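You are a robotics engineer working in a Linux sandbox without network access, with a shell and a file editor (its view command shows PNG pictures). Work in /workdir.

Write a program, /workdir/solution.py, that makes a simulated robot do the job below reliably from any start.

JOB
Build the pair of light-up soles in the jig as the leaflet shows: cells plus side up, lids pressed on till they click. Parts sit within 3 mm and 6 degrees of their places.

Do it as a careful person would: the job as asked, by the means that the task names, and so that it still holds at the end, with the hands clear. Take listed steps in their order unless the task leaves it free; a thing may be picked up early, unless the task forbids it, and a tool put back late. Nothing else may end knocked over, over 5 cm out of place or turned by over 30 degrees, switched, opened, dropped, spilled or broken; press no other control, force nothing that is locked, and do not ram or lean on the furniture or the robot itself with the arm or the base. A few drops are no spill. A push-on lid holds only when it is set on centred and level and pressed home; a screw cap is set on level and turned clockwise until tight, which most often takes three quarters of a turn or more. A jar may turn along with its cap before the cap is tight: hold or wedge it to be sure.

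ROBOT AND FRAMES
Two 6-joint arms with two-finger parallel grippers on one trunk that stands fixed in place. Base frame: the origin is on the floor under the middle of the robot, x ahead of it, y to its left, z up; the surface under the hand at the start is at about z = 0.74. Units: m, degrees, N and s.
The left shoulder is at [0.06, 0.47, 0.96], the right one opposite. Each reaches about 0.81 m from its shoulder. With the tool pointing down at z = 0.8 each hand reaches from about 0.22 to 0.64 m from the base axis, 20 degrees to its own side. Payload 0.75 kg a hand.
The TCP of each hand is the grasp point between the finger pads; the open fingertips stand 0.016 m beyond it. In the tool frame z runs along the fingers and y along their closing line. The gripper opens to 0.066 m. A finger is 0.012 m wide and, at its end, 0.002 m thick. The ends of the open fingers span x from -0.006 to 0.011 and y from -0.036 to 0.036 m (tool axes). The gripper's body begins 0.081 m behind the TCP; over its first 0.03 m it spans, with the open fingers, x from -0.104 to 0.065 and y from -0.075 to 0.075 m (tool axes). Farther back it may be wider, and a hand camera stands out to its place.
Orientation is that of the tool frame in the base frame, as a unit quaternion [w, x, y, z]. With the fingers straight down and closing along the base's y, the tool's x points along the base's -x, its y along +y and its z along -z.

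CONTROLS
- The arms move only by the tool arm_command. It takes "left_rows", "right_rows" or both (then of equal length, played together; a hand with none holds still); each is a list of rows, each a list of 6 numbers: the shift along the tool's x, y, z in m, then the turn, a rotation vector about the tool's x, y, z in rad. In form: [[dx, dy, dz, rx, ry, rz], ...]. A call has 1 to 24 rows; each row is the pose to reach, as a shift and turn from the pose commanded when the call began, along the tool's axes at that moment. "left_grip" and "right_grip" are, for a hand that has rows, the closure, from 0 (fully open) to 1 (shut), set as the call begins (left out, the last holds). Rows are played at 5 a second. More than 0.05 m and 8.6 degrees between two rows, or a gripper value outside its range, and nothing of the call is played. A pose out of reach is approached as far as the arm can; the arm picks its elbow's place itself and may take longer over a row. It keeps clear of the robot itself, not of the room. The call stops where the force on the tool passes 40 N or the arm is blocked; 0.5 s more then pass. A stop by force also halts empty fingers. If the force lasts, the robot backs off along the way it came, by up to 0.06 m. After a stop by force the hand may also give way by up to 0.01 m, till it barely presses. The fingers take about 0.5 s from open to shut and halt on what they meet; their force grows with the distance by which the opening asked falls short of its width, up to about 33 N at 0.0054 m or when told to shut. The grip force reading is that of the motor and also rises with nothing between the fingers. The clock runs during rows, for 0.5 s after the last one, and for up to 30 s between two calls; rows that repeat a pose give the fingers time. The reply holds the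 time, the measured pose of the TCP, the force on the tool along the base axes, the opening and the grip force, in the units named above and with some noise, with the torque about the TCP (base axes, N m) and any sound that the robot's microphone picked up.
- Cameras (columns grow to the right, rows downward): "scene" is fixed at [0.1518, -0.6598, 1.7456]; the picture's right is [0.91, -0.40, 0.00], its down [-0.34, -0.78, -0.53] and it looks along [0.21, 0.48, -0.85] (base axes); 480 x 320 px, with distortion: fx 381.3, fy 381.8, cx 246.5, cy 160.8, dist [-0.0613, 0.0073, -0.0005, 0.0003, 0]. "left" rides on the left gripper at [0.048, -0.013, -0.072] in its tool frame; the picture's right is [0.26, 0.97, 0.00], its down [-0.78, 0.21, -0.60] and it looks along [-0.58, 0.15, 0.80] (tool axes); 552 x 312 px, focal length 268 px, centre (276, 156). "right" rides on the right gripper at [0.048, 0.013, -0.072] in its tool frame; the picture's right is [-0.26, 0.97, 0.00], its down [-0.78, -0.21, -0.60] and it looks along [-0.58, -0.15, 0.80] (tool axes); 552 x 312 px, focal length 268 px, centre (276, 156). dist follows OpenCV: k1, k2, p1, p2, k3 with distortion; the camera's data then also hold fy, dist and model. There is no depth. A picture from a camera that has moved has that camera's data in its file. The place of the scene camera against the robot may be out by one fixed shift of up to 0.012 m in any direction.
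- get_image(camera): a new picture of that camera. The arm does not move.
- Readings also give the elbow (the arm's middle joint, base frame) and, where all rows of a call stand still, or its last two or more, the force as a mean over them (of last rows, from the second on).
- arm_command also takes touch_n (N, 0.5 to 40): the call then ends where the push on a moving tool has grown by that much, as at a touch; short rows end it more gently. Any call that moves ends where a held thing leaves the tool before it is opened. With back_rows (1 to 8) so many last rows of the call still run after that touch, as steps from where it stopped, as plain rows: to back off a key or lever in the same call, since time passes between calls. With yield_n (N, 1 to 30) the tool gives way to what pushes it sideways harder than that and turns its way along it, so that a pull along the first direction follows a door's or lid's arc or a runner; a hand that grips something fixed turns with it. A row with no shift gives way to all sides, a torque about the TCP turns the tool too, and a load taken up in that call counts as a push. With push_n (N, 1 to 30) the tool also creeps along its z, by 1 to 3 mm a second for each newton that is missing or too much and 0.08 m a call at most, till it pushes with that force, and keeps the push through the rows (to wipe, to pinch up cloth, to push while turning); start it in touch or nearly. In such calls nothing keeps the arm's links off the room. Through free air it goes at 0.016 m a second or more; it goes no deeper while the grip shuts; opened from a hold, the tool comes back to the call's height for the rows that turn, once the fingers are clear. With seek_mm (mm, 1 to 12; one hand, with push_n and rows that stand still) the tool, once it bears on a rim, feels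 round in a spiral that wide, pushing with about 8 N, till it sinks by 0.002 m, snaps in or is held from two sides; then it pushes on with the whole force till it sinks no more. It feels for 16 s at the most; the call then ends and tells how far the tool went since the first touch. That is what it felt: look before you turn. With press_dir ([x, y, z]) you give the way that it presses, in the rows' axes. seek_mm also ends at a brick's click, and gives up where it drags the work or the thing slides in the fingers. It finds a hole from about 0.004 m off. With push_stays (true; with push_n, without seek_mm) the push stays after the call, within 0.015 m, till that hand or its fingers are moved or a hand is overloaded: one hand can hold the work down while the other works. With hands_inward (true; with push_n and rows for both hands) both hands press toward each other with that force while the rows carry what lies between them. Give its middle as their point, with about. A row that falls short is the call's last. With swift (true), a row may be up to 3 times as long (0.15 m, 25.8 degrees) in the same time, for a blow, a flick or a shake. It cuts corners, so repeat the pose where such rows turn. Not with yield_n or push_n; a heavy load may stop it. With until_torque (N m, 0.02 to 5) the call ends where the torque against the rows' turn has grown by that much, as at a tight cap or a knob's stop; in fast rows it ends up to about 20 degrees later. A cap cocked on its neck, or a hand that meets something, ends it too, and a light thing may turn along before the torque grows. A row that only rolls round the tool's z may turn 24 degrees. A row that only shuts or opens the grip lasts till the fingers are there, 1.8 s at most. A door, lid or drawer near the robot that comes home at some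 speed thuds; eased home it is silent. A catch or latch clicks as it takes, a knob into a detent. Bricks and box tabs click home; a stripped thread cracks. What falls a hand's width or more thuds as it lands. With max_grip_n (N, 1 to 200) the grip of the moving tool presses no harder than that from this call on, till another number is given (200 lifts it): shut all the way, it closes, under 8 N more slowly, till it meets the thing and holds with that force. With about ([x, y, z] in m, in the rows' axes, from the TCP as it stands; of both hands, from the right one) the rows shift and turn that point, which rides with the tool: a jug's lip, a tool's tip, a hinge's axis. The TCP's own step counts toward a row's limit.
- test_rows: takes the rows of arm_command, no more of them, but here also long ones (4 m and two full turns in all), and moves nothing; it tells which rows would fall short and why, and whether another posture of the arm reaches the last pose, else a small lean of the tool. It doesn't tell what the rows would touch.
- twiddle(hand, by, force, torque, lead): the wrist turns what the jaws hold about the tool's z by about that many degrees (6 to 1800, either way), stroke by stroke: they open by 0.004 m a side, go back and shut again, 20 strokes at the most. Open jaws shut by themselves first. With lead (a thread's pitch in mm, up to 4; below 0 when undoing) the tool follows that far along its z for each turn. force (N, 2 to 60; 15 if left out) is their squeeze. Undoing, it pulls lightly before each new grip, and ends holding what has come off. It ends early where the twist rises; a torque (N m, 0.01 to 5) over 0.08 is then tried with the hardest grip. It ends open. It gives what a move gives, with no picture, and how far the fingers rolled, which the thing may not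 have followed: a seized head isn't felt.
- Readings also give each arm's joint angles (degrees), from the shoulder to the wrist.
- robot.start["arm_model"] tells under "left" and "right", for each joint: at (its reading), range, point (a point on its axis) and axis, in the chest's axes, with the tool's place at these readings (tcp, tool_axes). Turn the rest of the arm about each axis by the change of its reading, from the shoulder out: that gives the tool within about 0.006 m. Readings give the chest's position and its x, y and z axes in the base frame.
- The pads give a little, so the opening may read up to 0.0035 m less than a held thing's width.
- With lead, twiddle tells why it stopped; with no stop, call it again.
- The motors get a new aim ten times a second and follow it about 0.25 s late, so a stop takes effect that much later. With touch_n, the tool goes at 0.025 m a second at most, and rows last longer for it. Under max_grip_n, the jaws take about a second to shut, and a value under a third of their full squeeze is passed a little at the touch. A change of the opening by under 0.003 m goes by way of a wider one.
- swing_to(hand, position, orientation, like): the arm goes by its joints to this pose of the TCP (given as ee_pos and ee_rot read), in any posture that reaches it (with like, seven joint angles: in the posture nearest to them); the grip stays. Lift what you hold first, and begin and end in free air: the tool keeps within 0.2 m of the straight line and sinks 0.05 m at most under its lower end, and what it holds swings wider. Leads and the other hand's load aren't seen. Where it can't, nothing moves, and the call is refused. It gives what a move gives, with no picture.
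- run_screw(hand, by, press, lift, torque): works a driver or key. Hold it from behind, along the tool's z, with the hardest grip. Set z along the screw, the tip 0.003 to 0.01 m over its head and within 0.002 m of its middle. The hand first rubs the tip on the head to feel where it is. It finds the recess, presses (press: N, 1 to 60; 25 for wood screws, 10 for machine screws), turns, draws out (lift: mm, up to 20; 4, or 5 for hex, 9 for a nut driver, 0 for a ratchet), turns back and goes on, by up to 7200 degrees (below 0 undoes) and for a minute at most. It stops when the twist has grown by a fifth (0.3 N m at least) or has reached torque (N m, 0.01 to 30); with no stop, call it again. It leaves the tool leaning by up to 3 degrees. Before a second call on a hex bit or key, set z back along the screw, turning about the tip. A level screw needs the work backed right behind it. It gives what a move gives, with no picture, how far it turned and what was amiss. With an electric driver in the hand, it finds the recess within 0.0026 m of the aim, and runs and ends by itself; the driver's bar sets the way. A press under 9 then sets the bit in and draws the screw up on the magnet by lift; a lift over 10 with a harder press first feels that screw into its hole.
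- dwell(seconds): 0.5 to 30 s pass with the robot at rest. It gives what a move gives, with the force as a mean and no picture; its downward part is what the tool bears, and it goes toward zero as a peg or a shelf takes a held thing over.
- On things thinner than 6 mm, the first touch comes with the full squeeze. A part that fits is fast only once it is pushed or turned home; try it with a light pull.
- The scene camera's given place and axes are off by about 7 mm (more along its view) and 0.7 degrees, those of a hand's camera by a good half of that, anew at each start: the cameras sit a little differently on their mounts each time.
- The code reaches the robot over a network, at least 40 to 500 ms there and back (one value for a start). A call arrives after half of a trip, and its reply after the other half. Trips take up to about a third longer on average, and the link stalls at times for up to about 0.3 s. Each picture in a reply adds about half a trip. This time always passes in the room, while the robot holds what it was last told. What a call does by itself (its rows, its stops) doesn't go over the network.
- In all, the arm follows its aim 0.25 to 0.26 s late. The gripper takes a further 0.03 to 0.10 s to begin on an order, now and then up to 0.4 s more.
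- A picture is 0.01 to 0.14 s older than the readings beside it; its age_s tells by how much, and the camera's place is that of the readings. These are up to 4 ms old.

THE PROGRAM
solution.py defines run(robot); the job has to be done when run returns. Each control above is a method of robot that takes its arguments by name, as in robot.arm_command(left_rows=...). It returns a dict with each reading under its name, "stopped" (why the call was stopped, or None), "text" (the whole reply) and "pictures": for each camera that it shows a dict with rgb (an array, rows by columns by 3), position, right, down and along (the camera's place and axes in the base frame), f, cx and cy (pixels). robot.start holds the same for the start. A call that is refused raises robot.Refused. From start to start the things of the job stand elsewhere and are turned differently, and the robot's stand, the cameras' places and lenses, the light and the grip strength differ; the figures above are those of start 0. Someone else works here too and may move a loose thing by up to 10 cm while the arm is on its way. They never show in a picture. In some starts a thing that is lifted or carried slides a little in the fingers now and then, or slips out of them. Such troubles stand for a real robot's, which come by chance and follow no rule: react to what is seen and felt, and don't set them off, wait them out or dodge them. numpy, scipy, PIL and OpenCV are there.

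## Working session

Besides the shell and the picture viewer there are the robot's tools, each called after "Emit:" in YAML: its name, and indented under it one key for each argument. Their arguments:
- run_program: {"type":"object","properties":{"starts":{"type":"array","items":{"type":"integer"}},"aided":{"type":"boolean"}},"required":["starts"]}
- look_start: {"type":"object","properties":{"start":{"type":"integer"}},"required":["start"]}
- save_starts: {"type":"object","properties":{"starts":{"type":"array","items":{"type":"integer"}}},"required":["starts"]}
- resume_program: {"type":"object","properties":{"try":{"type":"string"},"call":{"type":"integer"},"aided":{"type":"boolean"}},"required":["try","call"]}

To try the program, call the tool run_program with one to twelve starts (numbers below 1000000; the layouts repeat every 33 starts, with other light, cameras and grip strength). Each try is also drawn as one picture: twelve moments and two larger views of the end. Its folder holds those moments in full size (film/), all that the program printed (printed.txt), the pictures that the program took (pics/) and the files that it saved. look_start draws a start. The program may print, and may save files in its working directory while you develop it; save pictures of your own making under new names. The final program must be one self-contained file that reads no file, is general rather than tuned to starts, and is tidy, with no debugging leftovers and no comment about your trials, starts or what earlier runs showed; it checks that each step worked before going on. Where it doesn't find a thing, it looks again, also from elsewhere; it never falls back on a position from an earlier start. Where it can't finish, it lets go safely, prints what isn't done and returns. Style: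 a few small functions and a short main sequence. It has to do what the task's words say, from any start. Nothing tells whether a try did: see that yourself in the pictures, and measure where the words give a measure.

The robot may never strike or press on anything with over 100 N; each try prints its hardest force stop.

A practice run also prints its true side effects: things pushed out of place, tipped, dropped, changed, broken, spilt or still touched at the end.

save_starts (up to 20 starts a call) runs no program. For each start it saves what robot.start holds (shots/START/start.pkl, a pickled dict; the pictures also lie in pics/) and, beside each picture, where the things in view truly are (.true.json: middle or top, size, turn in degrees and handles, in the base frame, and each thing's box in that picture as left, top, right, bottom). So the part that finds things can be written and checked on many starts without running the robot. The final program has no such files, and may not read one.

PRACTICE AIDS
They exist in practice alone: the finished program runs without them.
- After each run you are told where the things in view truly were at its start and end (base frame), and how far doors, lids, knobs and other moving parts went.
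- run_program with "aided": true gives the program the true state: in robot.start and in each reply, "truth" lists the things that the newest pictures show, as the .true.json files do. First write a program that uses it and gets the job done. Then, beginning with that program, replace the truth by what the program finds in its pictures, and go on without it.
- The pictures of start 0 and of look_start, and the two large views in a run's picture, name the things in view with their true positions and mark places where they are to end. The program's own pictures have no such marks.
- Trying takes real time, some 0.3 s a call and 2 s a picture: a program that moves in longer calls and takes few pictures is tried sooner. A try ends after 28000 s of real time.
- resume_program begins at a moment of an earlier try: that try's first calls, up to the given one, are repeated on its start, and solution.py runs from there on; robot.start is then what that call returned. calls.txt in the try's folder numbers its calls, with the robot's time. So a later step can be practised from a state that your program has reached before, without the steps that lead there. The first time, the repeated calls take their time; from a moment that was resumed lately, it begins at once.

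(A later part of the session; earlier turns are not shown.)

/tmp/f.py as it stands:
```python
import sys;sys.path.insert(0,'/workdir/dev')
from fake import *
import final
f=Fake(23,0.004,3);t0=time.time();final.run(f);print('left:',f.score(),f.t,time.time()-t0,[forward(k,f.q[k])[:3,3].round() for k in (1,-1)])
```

View /workdir/v/b.png

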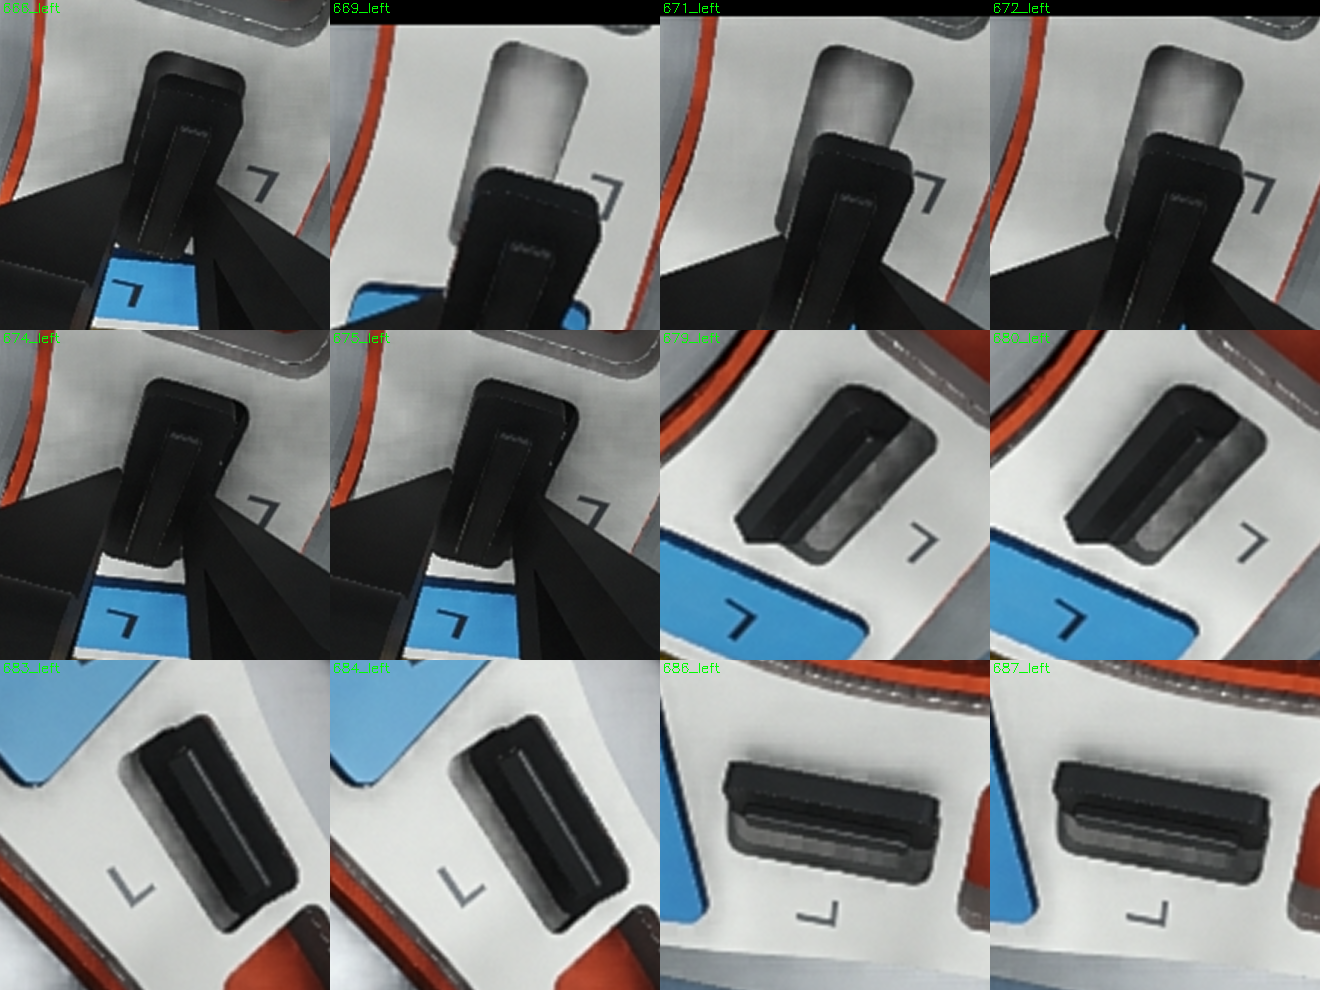

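View /workdir/v/a.png

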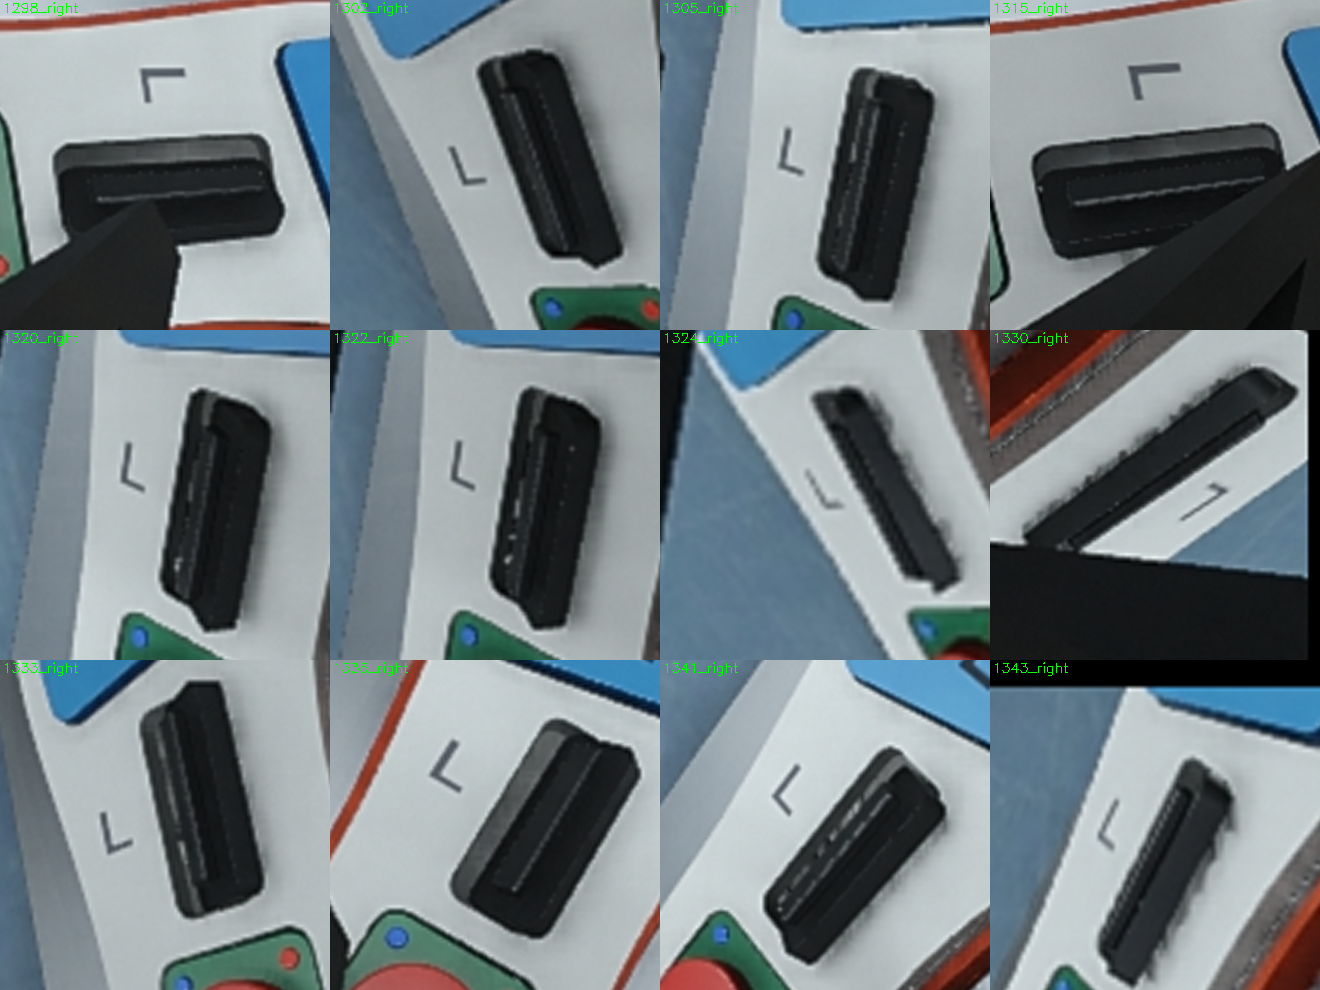

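```bash
cd /workdir; cat dev/src/b_see.py
```

```text
# ---------------------------------------------------------------- pictures

MAT = np.array([115.0, 133.0, 148.0])
# How much the lower edge of a part's wall counts: a seat hides it and shadows blur it.
IN_SEAT, ON_MAT, IN_AIR = 0.0, 0.3, 1.0


class View:
    """One picture of a hand camera, white-balanced on the mat, with the fingers masked."""

    def __init__(self, picture, mount, width):
        self.f, self.centre = picture["f"], np.array([picture["cx"], picture["cy"]]) - 0.5
        self.rgb = np.array(picture["rgb"], np.float32)
        self.size = np.array(self.rgb.shape[1::-1])
        self.camera, self.arm = None, None
        self.fingers = self.mask([carry(inv(mount), finger(piece, sign, width))
                                  for sign in (1, -1) for piece in FINGER_PIECES], 4)
        soft = cv2.GaussianBlur(self.rgb, (0, 0), 1) + 8
        chroma = np.log(soft / MAT)
        like_mat = (np.ptp(chroma, axis=2) < 0.17) & (abs(chroma[..., 1]) < 0.5) & ~self.fingers
        gain = (MAT + 8) / np.median(soft[like_mat], axis=0) if like_mat.mean() > 0.1 else np.ones(3)
        self.rgb *= np.float32(gain)
        soft *= np.float32(gain)
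        self.light = soft[..., 1]
        self.red, self.blue = np.log(soft[..., 0] / self.light), np.log(soft[..., 2] / self.light)
        self.grey = (abs(self.red) < 0.13) & (abs(self.blue) < 0.12) & (self.blue - self.red < 0.12)
        self.mat = (abs(self.red + 0.16) < 0.1) & (abs(self.blue - 0.11) < 0.08) & ~self.grey & ~self.fingers

    def pixels(self, points):
        return self.f * points[..., :2] / np.maximum(points[..., 2:], 3) + self.centre

    def on_plane(self, pixels, z):
        rays = np.c_[(pixels - self.centre) / self.f, np.ones(len(pixels))] @ self.camera[:3, :3].T
        return self.camera[:2, 3] + rays[:, :2] * ((z - self.camera[2, 3]) / np.minimum(rays[:, 2], -1e-3))[:, None]

    def mask(self, bodies, margin):
        mask = np.zeros(self.rgb.shape[:2], np.uint8)
        for points in bodies:
            if points[:, 2].min() > -25:
                cv2.fillConvexPoly(mask, cv2.convexHull(self.pixels(points).round().astype(np.int32)), 1)
        return cv2.dilate(mask, np.ones((2 * margin + 1,) * 2, np.uint8)) > 0

    def shows(self, pixels, hidden):
        at = np.clip(pixels, 0, self.size - 1).round().astype(int)
        return ((pixels > 3) & (pixels < self.size - 4)).all(-1) & ~hidden[at[..., 1], at[..., 0]]

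    def takes_in(self, spots):
        """Which spots of the bench the picture shows well, with their surroundings."""
        around = carry(inv(self.camera), spots[:, None] + at_height(circle(2) * 30, 0))
        steep = norm(spots - self.camera[:3, 3], axis=1) < min(480, 1.7 * (self.camera[2, 3] - TABLE))
        return self.shows(self.pixels(around), self.fingers).all(1) & steep

    def sample(self, pixels):
        return cv2.remap(self.rgb, np.float32(pixels), None, cv2.INTER_CUBIC, borderMode=cv2.BORDER_REPLICATE)

    def edges(self, pixels, across, tint, reach):
        """Offsets along `across` to the nearest strong fall of the tint, and how strong that is."""
        steps = np.arange(-reach - 1.5, reach + 1.6, 0.5)
        line, along = pixels[:, None] + steps[:, None] * across[:, None], across[:, None, ::-1] * [1, -1]
        colours = sum(self.sample(line + k * along) for k in (-1, 0, 1)) / 3
        fall = (colours[:, :-4] - colours[:, 4:] + colours[:, 1:-3] - colours[:, 3:-1]) / 3
        strength = norm(fall, axis=2) * (fall @ tint >= 0)
        middle = strength[:, 1:-1]
        peaks = np.sqrt(middle) * (middle >= strength[:, :-2]) * (middle > strength[:, 2:])
        best = (peaks * np.exp(-(steps[3:-3] / reach) ** 2)).argmax(1)
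        a, b, c = (strength[np.arange(len(best)), best + k] for k in range(3))
        shift = np.clip(0.25 * (a - c) / np.minimum(a - 2 * b + c, -1e-6), -0.5, 0.5)
        return steps[3:-3][best] + shift, b * (peaks.max(1) > 0)

    def patches(self, kind):
        """Masks of the pixels that have the colour of this kind of part."""
        red, blue, light, grey = self.red, self.blue, self.light, self.grey
        return {
            "jig": lambda: [grey & (light < 105), grey & (light < 135)],
            "outsole": lambda: [(red > 0.3) & (blue < -0.25 * red)],
            "midsole": lambda: [grey & (light > 170), grey & (light > 205)],
            "toe cushion": lambda: [(blue < -0.35) & (abs(red - 0.1) < 0.2)],
            "ball cushion": lambda: [(blue - red > 0.47) & (blue > 0.14), (red < -0.29) & (blue > -0.01)],
            "shank": lambda: [(grey & (light < 130)) | (light < 60), grey & (light < 130)],
            "heel light": lambda: [(red < -0.05) & (blue < -0.02) & (red + blue < -0.17)],
            "lid": lambda: [(red > 0.22) & (blue > -0.3 * red)],
            "cell": lambda: [grey],
            "cell rest": lambda: [grey],
        }[kind]()


def edge_rows(view, shape, M, hidden, foot, reach):
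    """Follows a shape's edges, with the shape at M in the camera's frame.

    Returns for each point how it moves with the pose, how far off it is found, how strongly, and two weights.
    """
    points, outward = carry(M, shape.points), shape.normals @ M[:3, :3].T
    pixels = view.pixels(points)
    facing = -np.sum(points * outward, 1) / norm(points, axis=1)
    wall = facing * (shape.height - shape.foot) * view.f / points[:, 2].clip(3)
    walled = wall > (0 if foot == IN_AIR else 1 if shape.dark else 3)
    brink = 0 if shape.dark else 0.3 * (wall > 3) if foot == IN_AIR else 1
    worth = np.choose(shape.group, [np.where(walled, brink, 1), foot * walled, 1])
    use = view.shows(pixels, hidden) & (points[:, 2] > 30) & (worth > 0)
    if use.sum() < 6:
        return np.zeros((0, 7)), *np.zeros((4, 0))
    points, outward, pixels, wall, group = (a[use] for a in (points, outward, pixels, wall, shape.group))
    along = view.pixels(points + 0.1 * np.cross(M[:3, 2], outward)) - pixels
    across = along[:, ::-1] * [-1, 1] / norm(along, axis=1)[:, None]
    offset, strength = view.edges(pixels, across, shape.tint, reach)
    if foot == IN_AIR:
        strength *= (group != 0) | (wall < 3) | (offset < 0.6 * wall)
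    slope = np.c_[across, -np.sum(across * points[:, :2], 1) / points[:, 2]] * view.f / points[:, 2:] @ M[:3, :3]
    J = np.c_[slope, np.cross(shape.points[use], slope), np.ones(len(slope))]
    return J, offset, strength, worth[use], np.minimum(1, 2.5 * shape.step * norm(along, axis=1))


def fit(looks, shape, T, spread, start=None, foot=ON_MAT, reaches=(6, 4, 2.5, 2)):
    """Fits a shape's edges to pictures, each given as (view, camera's pose, hidden pixels).

    The pose T and its covariance `spread` are what is known. Returns the twist from T to the fitted pose, its
    covariance, the share of the edge points that were found and their number.
    """
    known = inv(np.pad(spread, (0, 1)) + np.diag([1e-4] * 3 + [1e-9] * 3 + [(0.3 * len(looks)) ** 2]))
    d = np.zeros(7) if start is None else np.r_[twist(inv(T) @ start), 0]
    for reach in reaches:
        rows = [edge_rows(view, shape, inv(camera) @ T @ untwist(d[:6]), hidden, foot, reach)
                for view, camera, hidden in looks]
        J, offset, strength, worth, density = map(np.concatenate, zip(*rows))
        if len(J) < 12:
            return d[:6], spread, 0.0, 0
        trust = np.clip((strength - 2) / 10, 0, 1) * worth * density
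        step = np.r_[np.zeros(6), d[6]]
        for scale in (0.7, 0.4, 0.3, 0.3):
            weight = trust / (1 + ((offset - J @ step) / (scale * reach)) ** 2) ** 2 / (0.4 * reach) ** 2
            H = known + J.T @ (J * weight[:, None])
            step = np.linalg.solve(H, J.T @ (weight * offset) - known @ np.r_[d[:6], 0])
        d = np.r_[twist(untwist(d[:6]) @ untwist(step[:6])), step[6]]
    found = np.exp(-((offset - J @ step) / 0.9) ** 2) * (strength > 4)
    return d[:6], inv(H)[:6, :6], np.average(found, weights=worth), len(found)


def blobs(view, kind, z):
    """Outlines, laid on the plane where they belong, of the patches that have a part's colour and size."""
    shape = SHAPES[1][kind]
    area = cv2.contourArea(np.float32((shape.holes[0] if kind == "jig" else shape.rim)))
    masks = [cv2.morphologyEx(np.uint8(patch & ~view.fingers), cv2.MORPH_OPEN, np.ones((3, 3), np.uint8))
             for patch in view.patches(kind)]
    near_fingers = cv2.dilate(np.uint8(view.fingers), np.ones((5, 5), np.uint8)) > 0
    for contour in [c for mask in masks for c in cv2.findContours(mask, cv2.RETR_CCOMP, cv2.CHAIN_APPROX_NONE)[0]]:
        if len(contour) < 24 or cv2.contourArea(contour, oriented=True) > 0:
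            continue
        pixels = gaussian_filter1d(contour[:, 0].astype(float), 1.5, axis=0, mode="wrap")
        top = view.on_plane(pixels, z + shape.height)
        toward = view.camera[:2, 3] - top
        steep = norm(toward, axis=1).max() < 1.7 * (view.camera[2, 3] - z)
        if steep and 0.35 < cv2.contourArea(np.float32(top)) / area < 2.8:
            outward = normals(top)
            if kind not in ("jig", "midsole"):
                near = np.sum(outward * toward, 1) > 0
                top[near] = view.on_plane(pixels[near], z + shape.foot)
            use = np.flatnonzero(view.shows(pixels, near_fingers))
            around = (pixels - 5 * normals(pixels))[use]
            on_mat = kind == "jig" or z > TABLE + 1 or np.sum(view.shows(around, ~view.mat)) > 0.5 * len(use)
            if len(use) > 0.55 * len(pixels) and on_mat:
                use = use[::max(1, len(use) // 50)]
                yield top[use] @ [1, 1j], outward[use] @ [1, 1j]


def alignments(rim, points, outward, count):
    """The best ways (misfit, place, yaw) to lay an outline on points, which are given as complex numbers."""
    tree, model, model_out = cKDTree(rim), rim @ [1, 1j], normals(rim) @ [1, 1j]
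    slack = 1.5 + np.ptp(rim) / 45

    def nearest(place, turn):
        local = (points - place[:, None]) / turn[:, None]
        gaps, index = tree.query(np.stack([local.real, local.imag], -1))
        return np.minimum(gaps / slack / 2, 1).mean(1), model[index], 1 / (1 + (gaps / slack) ** 2)

    seeds = np.arange(3) * len(points) // 3
    turn = (outward[seeds, None] / model_out[::2]).ravel()
    place = (points[seeds, None] - turn.reshape(3, -1) * model[::2]).ravel()
    for keep in (30, 30, 20, 20, 14, 14, 14, 14, 14, 14):
        misfit, near, weight = nearest(place, turn)
        best = np.argsort(misfit)[:keep]
        misfit, near, weight = misfit[best], near[best], weight[best] / weight[best].sum(1)[:, None]
        here, there = weight @ points, np.sum(weight * near, 1)
        turn = np.exp(1j * np.angle(np.sum(weight * (points - here[:, None]) * np.conj(near - there[:, None]), 1)))
        place = here - turn * there
    found = []
    for m, p, t in zip(misfit, place, turn):
        if m < 0.55 and all(abs(t - np.exp(1j * yaw)) > 0.4 for _, _, yaw in found):
            found.append((m, p, np.angle(t)))
    return found[:count]


def coloured(view, kind, shape, T):
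    """The share of a ring just inside a part's outline that has the part's colour."""
    inset = 1.6 if shape.holes else max(1.6, 2.6 * norm((T - view.camera)[:3, 3]) / view.f)
    ring = grown(shape.holes[0], -8) if kind == "jig" else grown(shape.rim, -inset)
    pixels = view.pixels(carry(inv(view.camera) @ T, at_height(ring, shape.height)))
    other = view.fingers | ~np.any(view.patches(kind), axis=0)
    return view.shows(pixels, other).sum() / max(1, view.shows(pixels, view.fingers).sum())


def plus_contrast(view, cell):
    """How clearly four dark spokes meet near the middle of a cell's top."""
    middles = np.mgrid[-3.5:3.6:0.5, -3.5:3.6:0.5].reshape(2, -1).T
    rings = (middles[:, None] + 2.6 * spin(Z, np.arange(48) * np.pi / 24)[:, :2, 0]).reshape(-1, 2)
    pixels = view.pixels(carry(inv(view.camera) @ cell.T, at_height(rings, cell.shape.height)))
    light = np.log(view.sample(pixels.reshape(-1, 48, 2)).sum(2).clip(0) + 30)
    spokes = np.minimum(np.roll(light, 6, 1), np.roll(light, -6, 1)) - light
    return spokes.reshape(-1, 4, 12).min(1).max()


def mark_match(view, M, shape, strokes):
    """How well dark strokes show in the middle of a part's top."""
    grid = np.stack(np.meshgrid(*[np.arange(-7.5, 7.6, 0.5)] * 2), -1).reshape(-1, 2)
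    patch = view.sample(view.pixels(carry(M, at_height(grid, shape.height))).reshape(31, 31, 2)).sum(2)
    mark = np.zeros((25, 25), np.uint8)
    lines = [np.int32(np.round((np.array(stroke) * 2 + 12) * 8)) for stroke in strokes]
    cv2.polylines(mark, lines, False, 255, 2, cv2.LINE_AA, 3)
    return cv2.matchTemplate(-patch, cv2.GaussianBlur(np.float32(mark), (0, 0), 1), cv2.TM_CCOEFF_NORMED).max()


def fit_mount(views, mount, width):
    """Where the camera truly sits, from the outline of the open fingers in pictures with differing backgrounds."""
    view = views[0]
    view.rgb = np.max([v.rgb for v in views], axis=0)
    grey = cv2.GaussianBlur(view.rgb.mean(2).clip(50, 100), (0, 0), 1.5)
    ends = np.array([finger(FINGER_EDGE, sign, width) for sign in (1, -1)])
    ways = np.repeat(np.diff(ends, axis=1).reshape(-1, 3), 12, 0)
    points = np.repeat(ends[:, :3].reshape(-1, 3), 12, 0) + np.tile(np.linspace(0.12, 0.88, 12), 6)[:, None] * ways
    points, ways = carry(inv(mount), points), ways @ mount[:3, :3]
    along = view.pixels(points + 0.01 * ways) - view.pixels(points)
    across = along[:, ::-1] * [-1, 1] * np.repeat([1, -1], 36)[:, None] / norm(along, axis=1)[:, None]
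    shifts = np.mgrid[-10:10.1:0.8, -10:10.1:0.8, -24:24.1:1.5].reshape(3, -1).T
    pixels = view.pixels(points + shifts[:, None])
    outside, inside = (cv2.remap(grey, np.float32(pixels + k * across), None, cv2.INTER_LINEAR) for k in (2.5, -2.5))
    M = pose(shifts[np.argmax((outside - inside).sum(1))])
    known = np.diag(1 / np.r_[8, 8, 8, rad([0.3, 0.3, 0.3])] ** 2)
    for reach in (4, 3, 2, 2):
        P = carry(M, points)
        offset, strength = view.edges(view.pixels(P), across, -np.ones(3), reach)
        slope = np.c_[across, -np.sum(across * P[:, :2], 1) / P[:, 2]] * view.f / P[:, 2:]
        J, weight = np.c_[slope, np.cross(P, slope)], (strength > 6) / (1 + (3 * offset / reach) ** 2)
        step = np.linalg.solve(known + J.T @ (J * weight[:, None]), J.T @ (weight * offset) - known @ twist(M))
        M = untwist(step) @ M
    fit_mount.quality = np.mean((abs(offset) < 0.7) & (strength > 6))  #DEV
    return mount @ inv(M)
```

```bash
cd /workdir; cat dev/src/c_world.py
```

```text
# ---------------------------------------------------------------- what is known of the room and the arms

# An arm's errors: the joints' offsets, the tool's, and a part that holds only near one pose.
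LOCAL_DOUBT = np.r_[0.4, 0.4, 0.4, rad([0.1, 0.1, 0.1])]
ARM_DOUBT = np.r_[rad([1, 0.5, 1.3, 2.2, 2.5, 2.6]), 0.6, 0.6, 1, rad([0.35, 0.35, 0.2]), LOCAL_DOUBT]
ARM_DRIFT = np.r_[rad([0.01, 0.01, 0.02, 0.03, 0.03, 0.03]), np.zeros(6)]
LYING = np.r_[40, 40, 0.15, 0.002, 0.002, 0.5]
TURNS = {"shank": (0, 180), "heel light": (0, 180)} | dict.fromkeys(ROUND, range(0, 360, 10))


class Thing:
    def __init__(self, kind, side):
        self.kind, self.side, self.T = kind, side, None
        self.slot, self.score, self.askew, self.tried = None, 0.0, False, []
        self.seat, self.local, self.fitted = None, None, False

    @property
    def shape(self):
        return SHAPES[self.side][self.kind]

    @property
    def top(self):
        return (self.T @ pose(self.shape.height * Z))[:3, 3]

    @property
    def goal(self):
        return self.seat.T @ self.local

    @property
    def depth(self):
        """How far the part goes into its seat."""
        return self.seat.shape.height - self.local[2, 3]

    @property
    def foot(self):
        return IN_SEAT if self.seat or self.askew and not self.shape.dark else ON_MAT

    def proud(self, T):
        """How far the highest point of the part's foot is from home, with the part at T."""
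        return carry(inv(self.goal) @ T, at_height(self.shape.rim, 0))[:, 2].max()

    def astray(self, T):
        """How far the part lies to the side of its place, with the part at T."""
        return norm((inv(self.goal) @ T)[:2, 3])

    def covers(self, T, margin=5):
        """Whether a place lies within the thing's outline."""
        return cv2.pointPolygonTest(np.float32(self.shape.rim), (inv(self.T) @ T)[:2, 3], True) > -margin

    def stack(self):
        return [self] + (self.seat.stack() if self.seat else [])

    def alike(self, T):
        """The poses in which the part looks the same as in T."""
        return T @ spin(Z, rad(np.array(TURNS.get(self.kind, (0,)), float)))

    def nearest(self, T):
        return max(self.alike(T), key=lambda M: M[:3, 0] @ self.T[:3, 0])


class World:
    """A Kalman filter over the arms' reading errors and the things' poses."""

    def __init__(self):
        self.errors = np.zeros(36)
        self.P = np.diag(np.r_[ARM_DOUBT, ARM_DOUBT] ** 2)
        self.things, self.click, self.last = [], False, {1: np.zeros(6), -1: np.zeros(6)}

    @staticmethod
    def slots(side):
        return np.arange(18) + (0 if side > 0 else 18)

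    def hand(self, side, q, errors=None):
        e = self.errors[self.slots(side)] if errors is None else errors
        return forward(side, q + e[..., :6]) @ pose(e[..., 6:9] + e[..., 12:15], e[..., 9:12] + e[..., 15:])

    def joints(self, side, T):
        e = self.errors[self.slots(side)]
        return inverse(side, T @ inv(untwist(e[6:12] + e[12:]))) - e[:6]

    def all(self, kind):
        return [t for t in self.things if t.kind == kind]

    def put(self, thing, T, doubt=LYING):
        """Enters a thing, or forgets all that was known of its place."""
        if thing.slot is None:
            thing.slot, self.P = len(self.P) + np.arange(6), np.pad(self.P, (0, 6))
        if thing not in self.things:
            self.things.append(thing)
        thing.T = T
        self.P[thing.slot], self.P[:, thing.slot] = 0, 0
        self.P[thing.slot, thing.slot] = doubt ** 2

    def loosen(self, thing, by):
        self.P[thing.slot, thing.slot] += np.r_[by, by, 0, 0, 0, by / thing.shape.radius] ** 2

    def begin(self, view, arm, q):
        """Makes this the newest picture."""
        slots = self.slots(arm.side)
        kept = np.ones(len(self.P))
        kept[slots[12:]] = 0.8 * np.exp(-norm(q - self.last[arm.side]) / rad(15))
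        self.errors *= kept[:36]
        self.P *= np.outer(kept, kept)
        self.P[slots, slots] += np.r_[ARM_DRIFT ** 2, (1 - kept[slots[12:]] ** 2) * LOCAL_DOUBT ** 2]
        hands = self.hand(arm.side, q, self.errors[slots] + 1e-4 * np.eye(19, 18))
        view.slopes = np.array([twist(inv(hands[-1]) @ T) for T in hands[:-1]]).T / 1e-4
        view.arm, view.q, self.last[arm.side] = arm, q, q
        self.locate(view)

    def locate(self, view):
        view.hand = self.hand(view.arm.side, view.q)
        view.camera = view.hand @ view.arm.mount

    def slopes(self, view, T, slot=None):
        """How the pose at which the camera sees a thing changes with the filter's state."""
        H = np.zeros((6, len(self.P)))
        H[:, self.slots(view.arm.side)] = -adjoint(inv(T) @ view.hand) @ view.slopes
        if slot is not None:
            H[:, slot] = np.eye(6)
        return H

    def trial(self, view, shape, T, doubt, **options):
        """Fits a shape near the pose T without learning from it. Returns the pose, the share found and the count."""
        H = self.slopes(view, T)
        spread = H @ self.P @ H.T + np.diag(doubt ** 2)
        d, _, share, count = fit([(view, view.camera, view.fingers)], shape, T, spread, **options)
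        return T @ untwist(d), share, count

    def hidden(self, view, thing, T):
        """What the fingers, their load, the things at least as high as this one and the rim of its seat hide."""
        seen, top = inv(view.camera), T[2, 3] + thing.shape.height
        bodies = [carry(seen @ t.T, t.shape.hull) for t in self.things * (not thing.askew)
                  if t not in thing.stack() and t is not view.arm.load and t.top[2] > top - 5 and t.kind != "jig"
                  and norm(t.top - T[:3, 3]) < t.shape.radius + thing.shape.radius + 30]
        if view.arm.load:
            bodies.append(carry(inv(view.arm.mount) @ view.arm.hold, view.arm.load.shape.hull))
        hidden = view.fingers | view.mask(bodies, 3)
        if thing.seat and top < thing.seat.top[2] - 0.8:
            opening = at_height(grown(thing.shape.rim, GAP - 0.4), thing.depth)
            hidden |= ~view.mask([carry(seen @ thing.goal, opening)], 0)
        return hidden

    def observe(self, view, thing, start=None, enough=0.4, reaches=None, least=0.55):
        """Learns from a thing's edges in the newest picture. Tells whether it was seen where it could be."""
        H = self.slopes(view, thing.T, thing.slot)
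        spread = H @ self.P @ H.T
        blur = view.f * np.sqrt(np.trace(spread[:3, :3])) / norm(thing.top - view.camera[:3, 3])
        reaches = reaches or np.geomspace(np.clip(3 * blur, 4, 15), 2, 4 + 2 * (blur > 2.5))
        start = thing.T if start is None else start
        d, after, share, count = fit([(view, view.camera, self.hidden(view, thing, start))], thing.shape, thing.T,
                                     spread, start, thing.foot, reaches)
        surprise = d @ np.linalg.solve(spread, d)
        view.notes = getattr(view, "notes", "") + f" {thing.kind}:{share:.2f}/{count}/{surprise:.0f}" * (count > 0)  #DEV
        least -= 0.12 * (thing.kind == "cell")
        if share < least or count < enough * min(100, len(thing.shape.rim)) or surprise > 40:
            return False
        gain = self.P @ H.T @ inv(spread)
        change = gain @ d
        self.P -= gain @ (spread - after) @ gain.T
        self.P = (self.P + self.P.T) / 2
        self.errors += change[:36]
        for t in self.things:
            t.T = t.T @ untwist(change[t.slot])
        self.locate(view)
        return True

    def find_again(self, view, thing):
        """Looks for a fitted part as far off as its play lets it be pushed."""
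        known = self.P.copy()
        self.loosen(thing, 1.5)
        if not self.observe(view, thing, enough=0.5, least=0.72):
            self.P = known

    def sightings(self, view, kind, z=TABLE, doubt=LYING):
        """The parts of a kind that lie at about this height in the picture, as (score, side, pose)."""
        taken = []
        for points, outward in list(blobs(view, kind, z)):
            options = []
            if any(abs(points.mean() - at) < 0.5 * SHAPES[1][kind].radius for at in taken):
                continue
            for side in (1, -1) if kind in HANDED + ("jig",) else (1,):
                shape = SHAPES[side][kind]
                count = 2 if kind in HANDED else 1
                options += [(m, side, p, yaw) for m, p, yaw in
                            alignments(shape.holes[0] if kind == "jig" else shape.rim, points, outward, count)]
            found = []
            for misfit, side, place, yaw in sorted(options, key=lambda o: o[0]):
                if misfit < min(o[0] for o in options) + 0.12:
                    side = 1 if kind == "jig" else side
                    shape = SHAPES[side][kind]
                    T = pose((place.real, place.imag, z), yaw * (kind not in ROUND) * Z)
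                    T, score, count = self.trial(view, shape, T, doubt, reaches=(8, 6, 4, 2.5, 2))
                    if score > 0.55 and count > 0.5 * len(shape.rim) and coloured(view, kind, shape, T) > 0.7:
                        if "cushion" in kind:
                            score += mark_match(view, inv(view.camera) @ T, shape, LETTERS[side])
                        found.append((score, side, T))
            if found:
                best = max(found, key=lambda f: f[0])
                taken += [best[2][:2, 3] @ [1, 1j]] * int(best[0] > 0.75)
                yield best

    def notice(self, view, kind, z=TABLE):
        """Enters the loose parts of a kind that the picture shows. Returns them."""
        seen = []
        for score, side, T in list(self.sightings(view, kind, z)):
            others = ("jig",) * (kind != "jig") + ("cell rest", "heel light", "midsole") * (kind in ("shank", "cell"))
            if any(t.covers(T) for t in self.things if t.kind in others):
                continue
            near = [t for t in self.all(kind) if not t.seat and t is not view.arm.load
                    and norm(t.T[:2, 3] - T[:2, 3]) < 20 + t.shape.radius]
            thing = min(near, key=lambda t: norm(t.T[:2, 3] - T[:2, 3])) if near else Thing(kind, side)
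            if thing in seen:
                continue
            T = thing.nearest(T) if near else T
            if not (near and side == thing.side and self.observe(view, thing, T, reaches=(3, 2))):
                if score < (thing.score - 0.15 if near else 0.55 if kind == "outsole" else 0.7):
                    continue
                thing.side, thing.score = side, score
                self.put(thing, level(T, z))
                self.observe(view, thing, T, reaches=(3, 2))
            thing.score = max(thing.score, score)
            seen.append(thing)
        return seen
```

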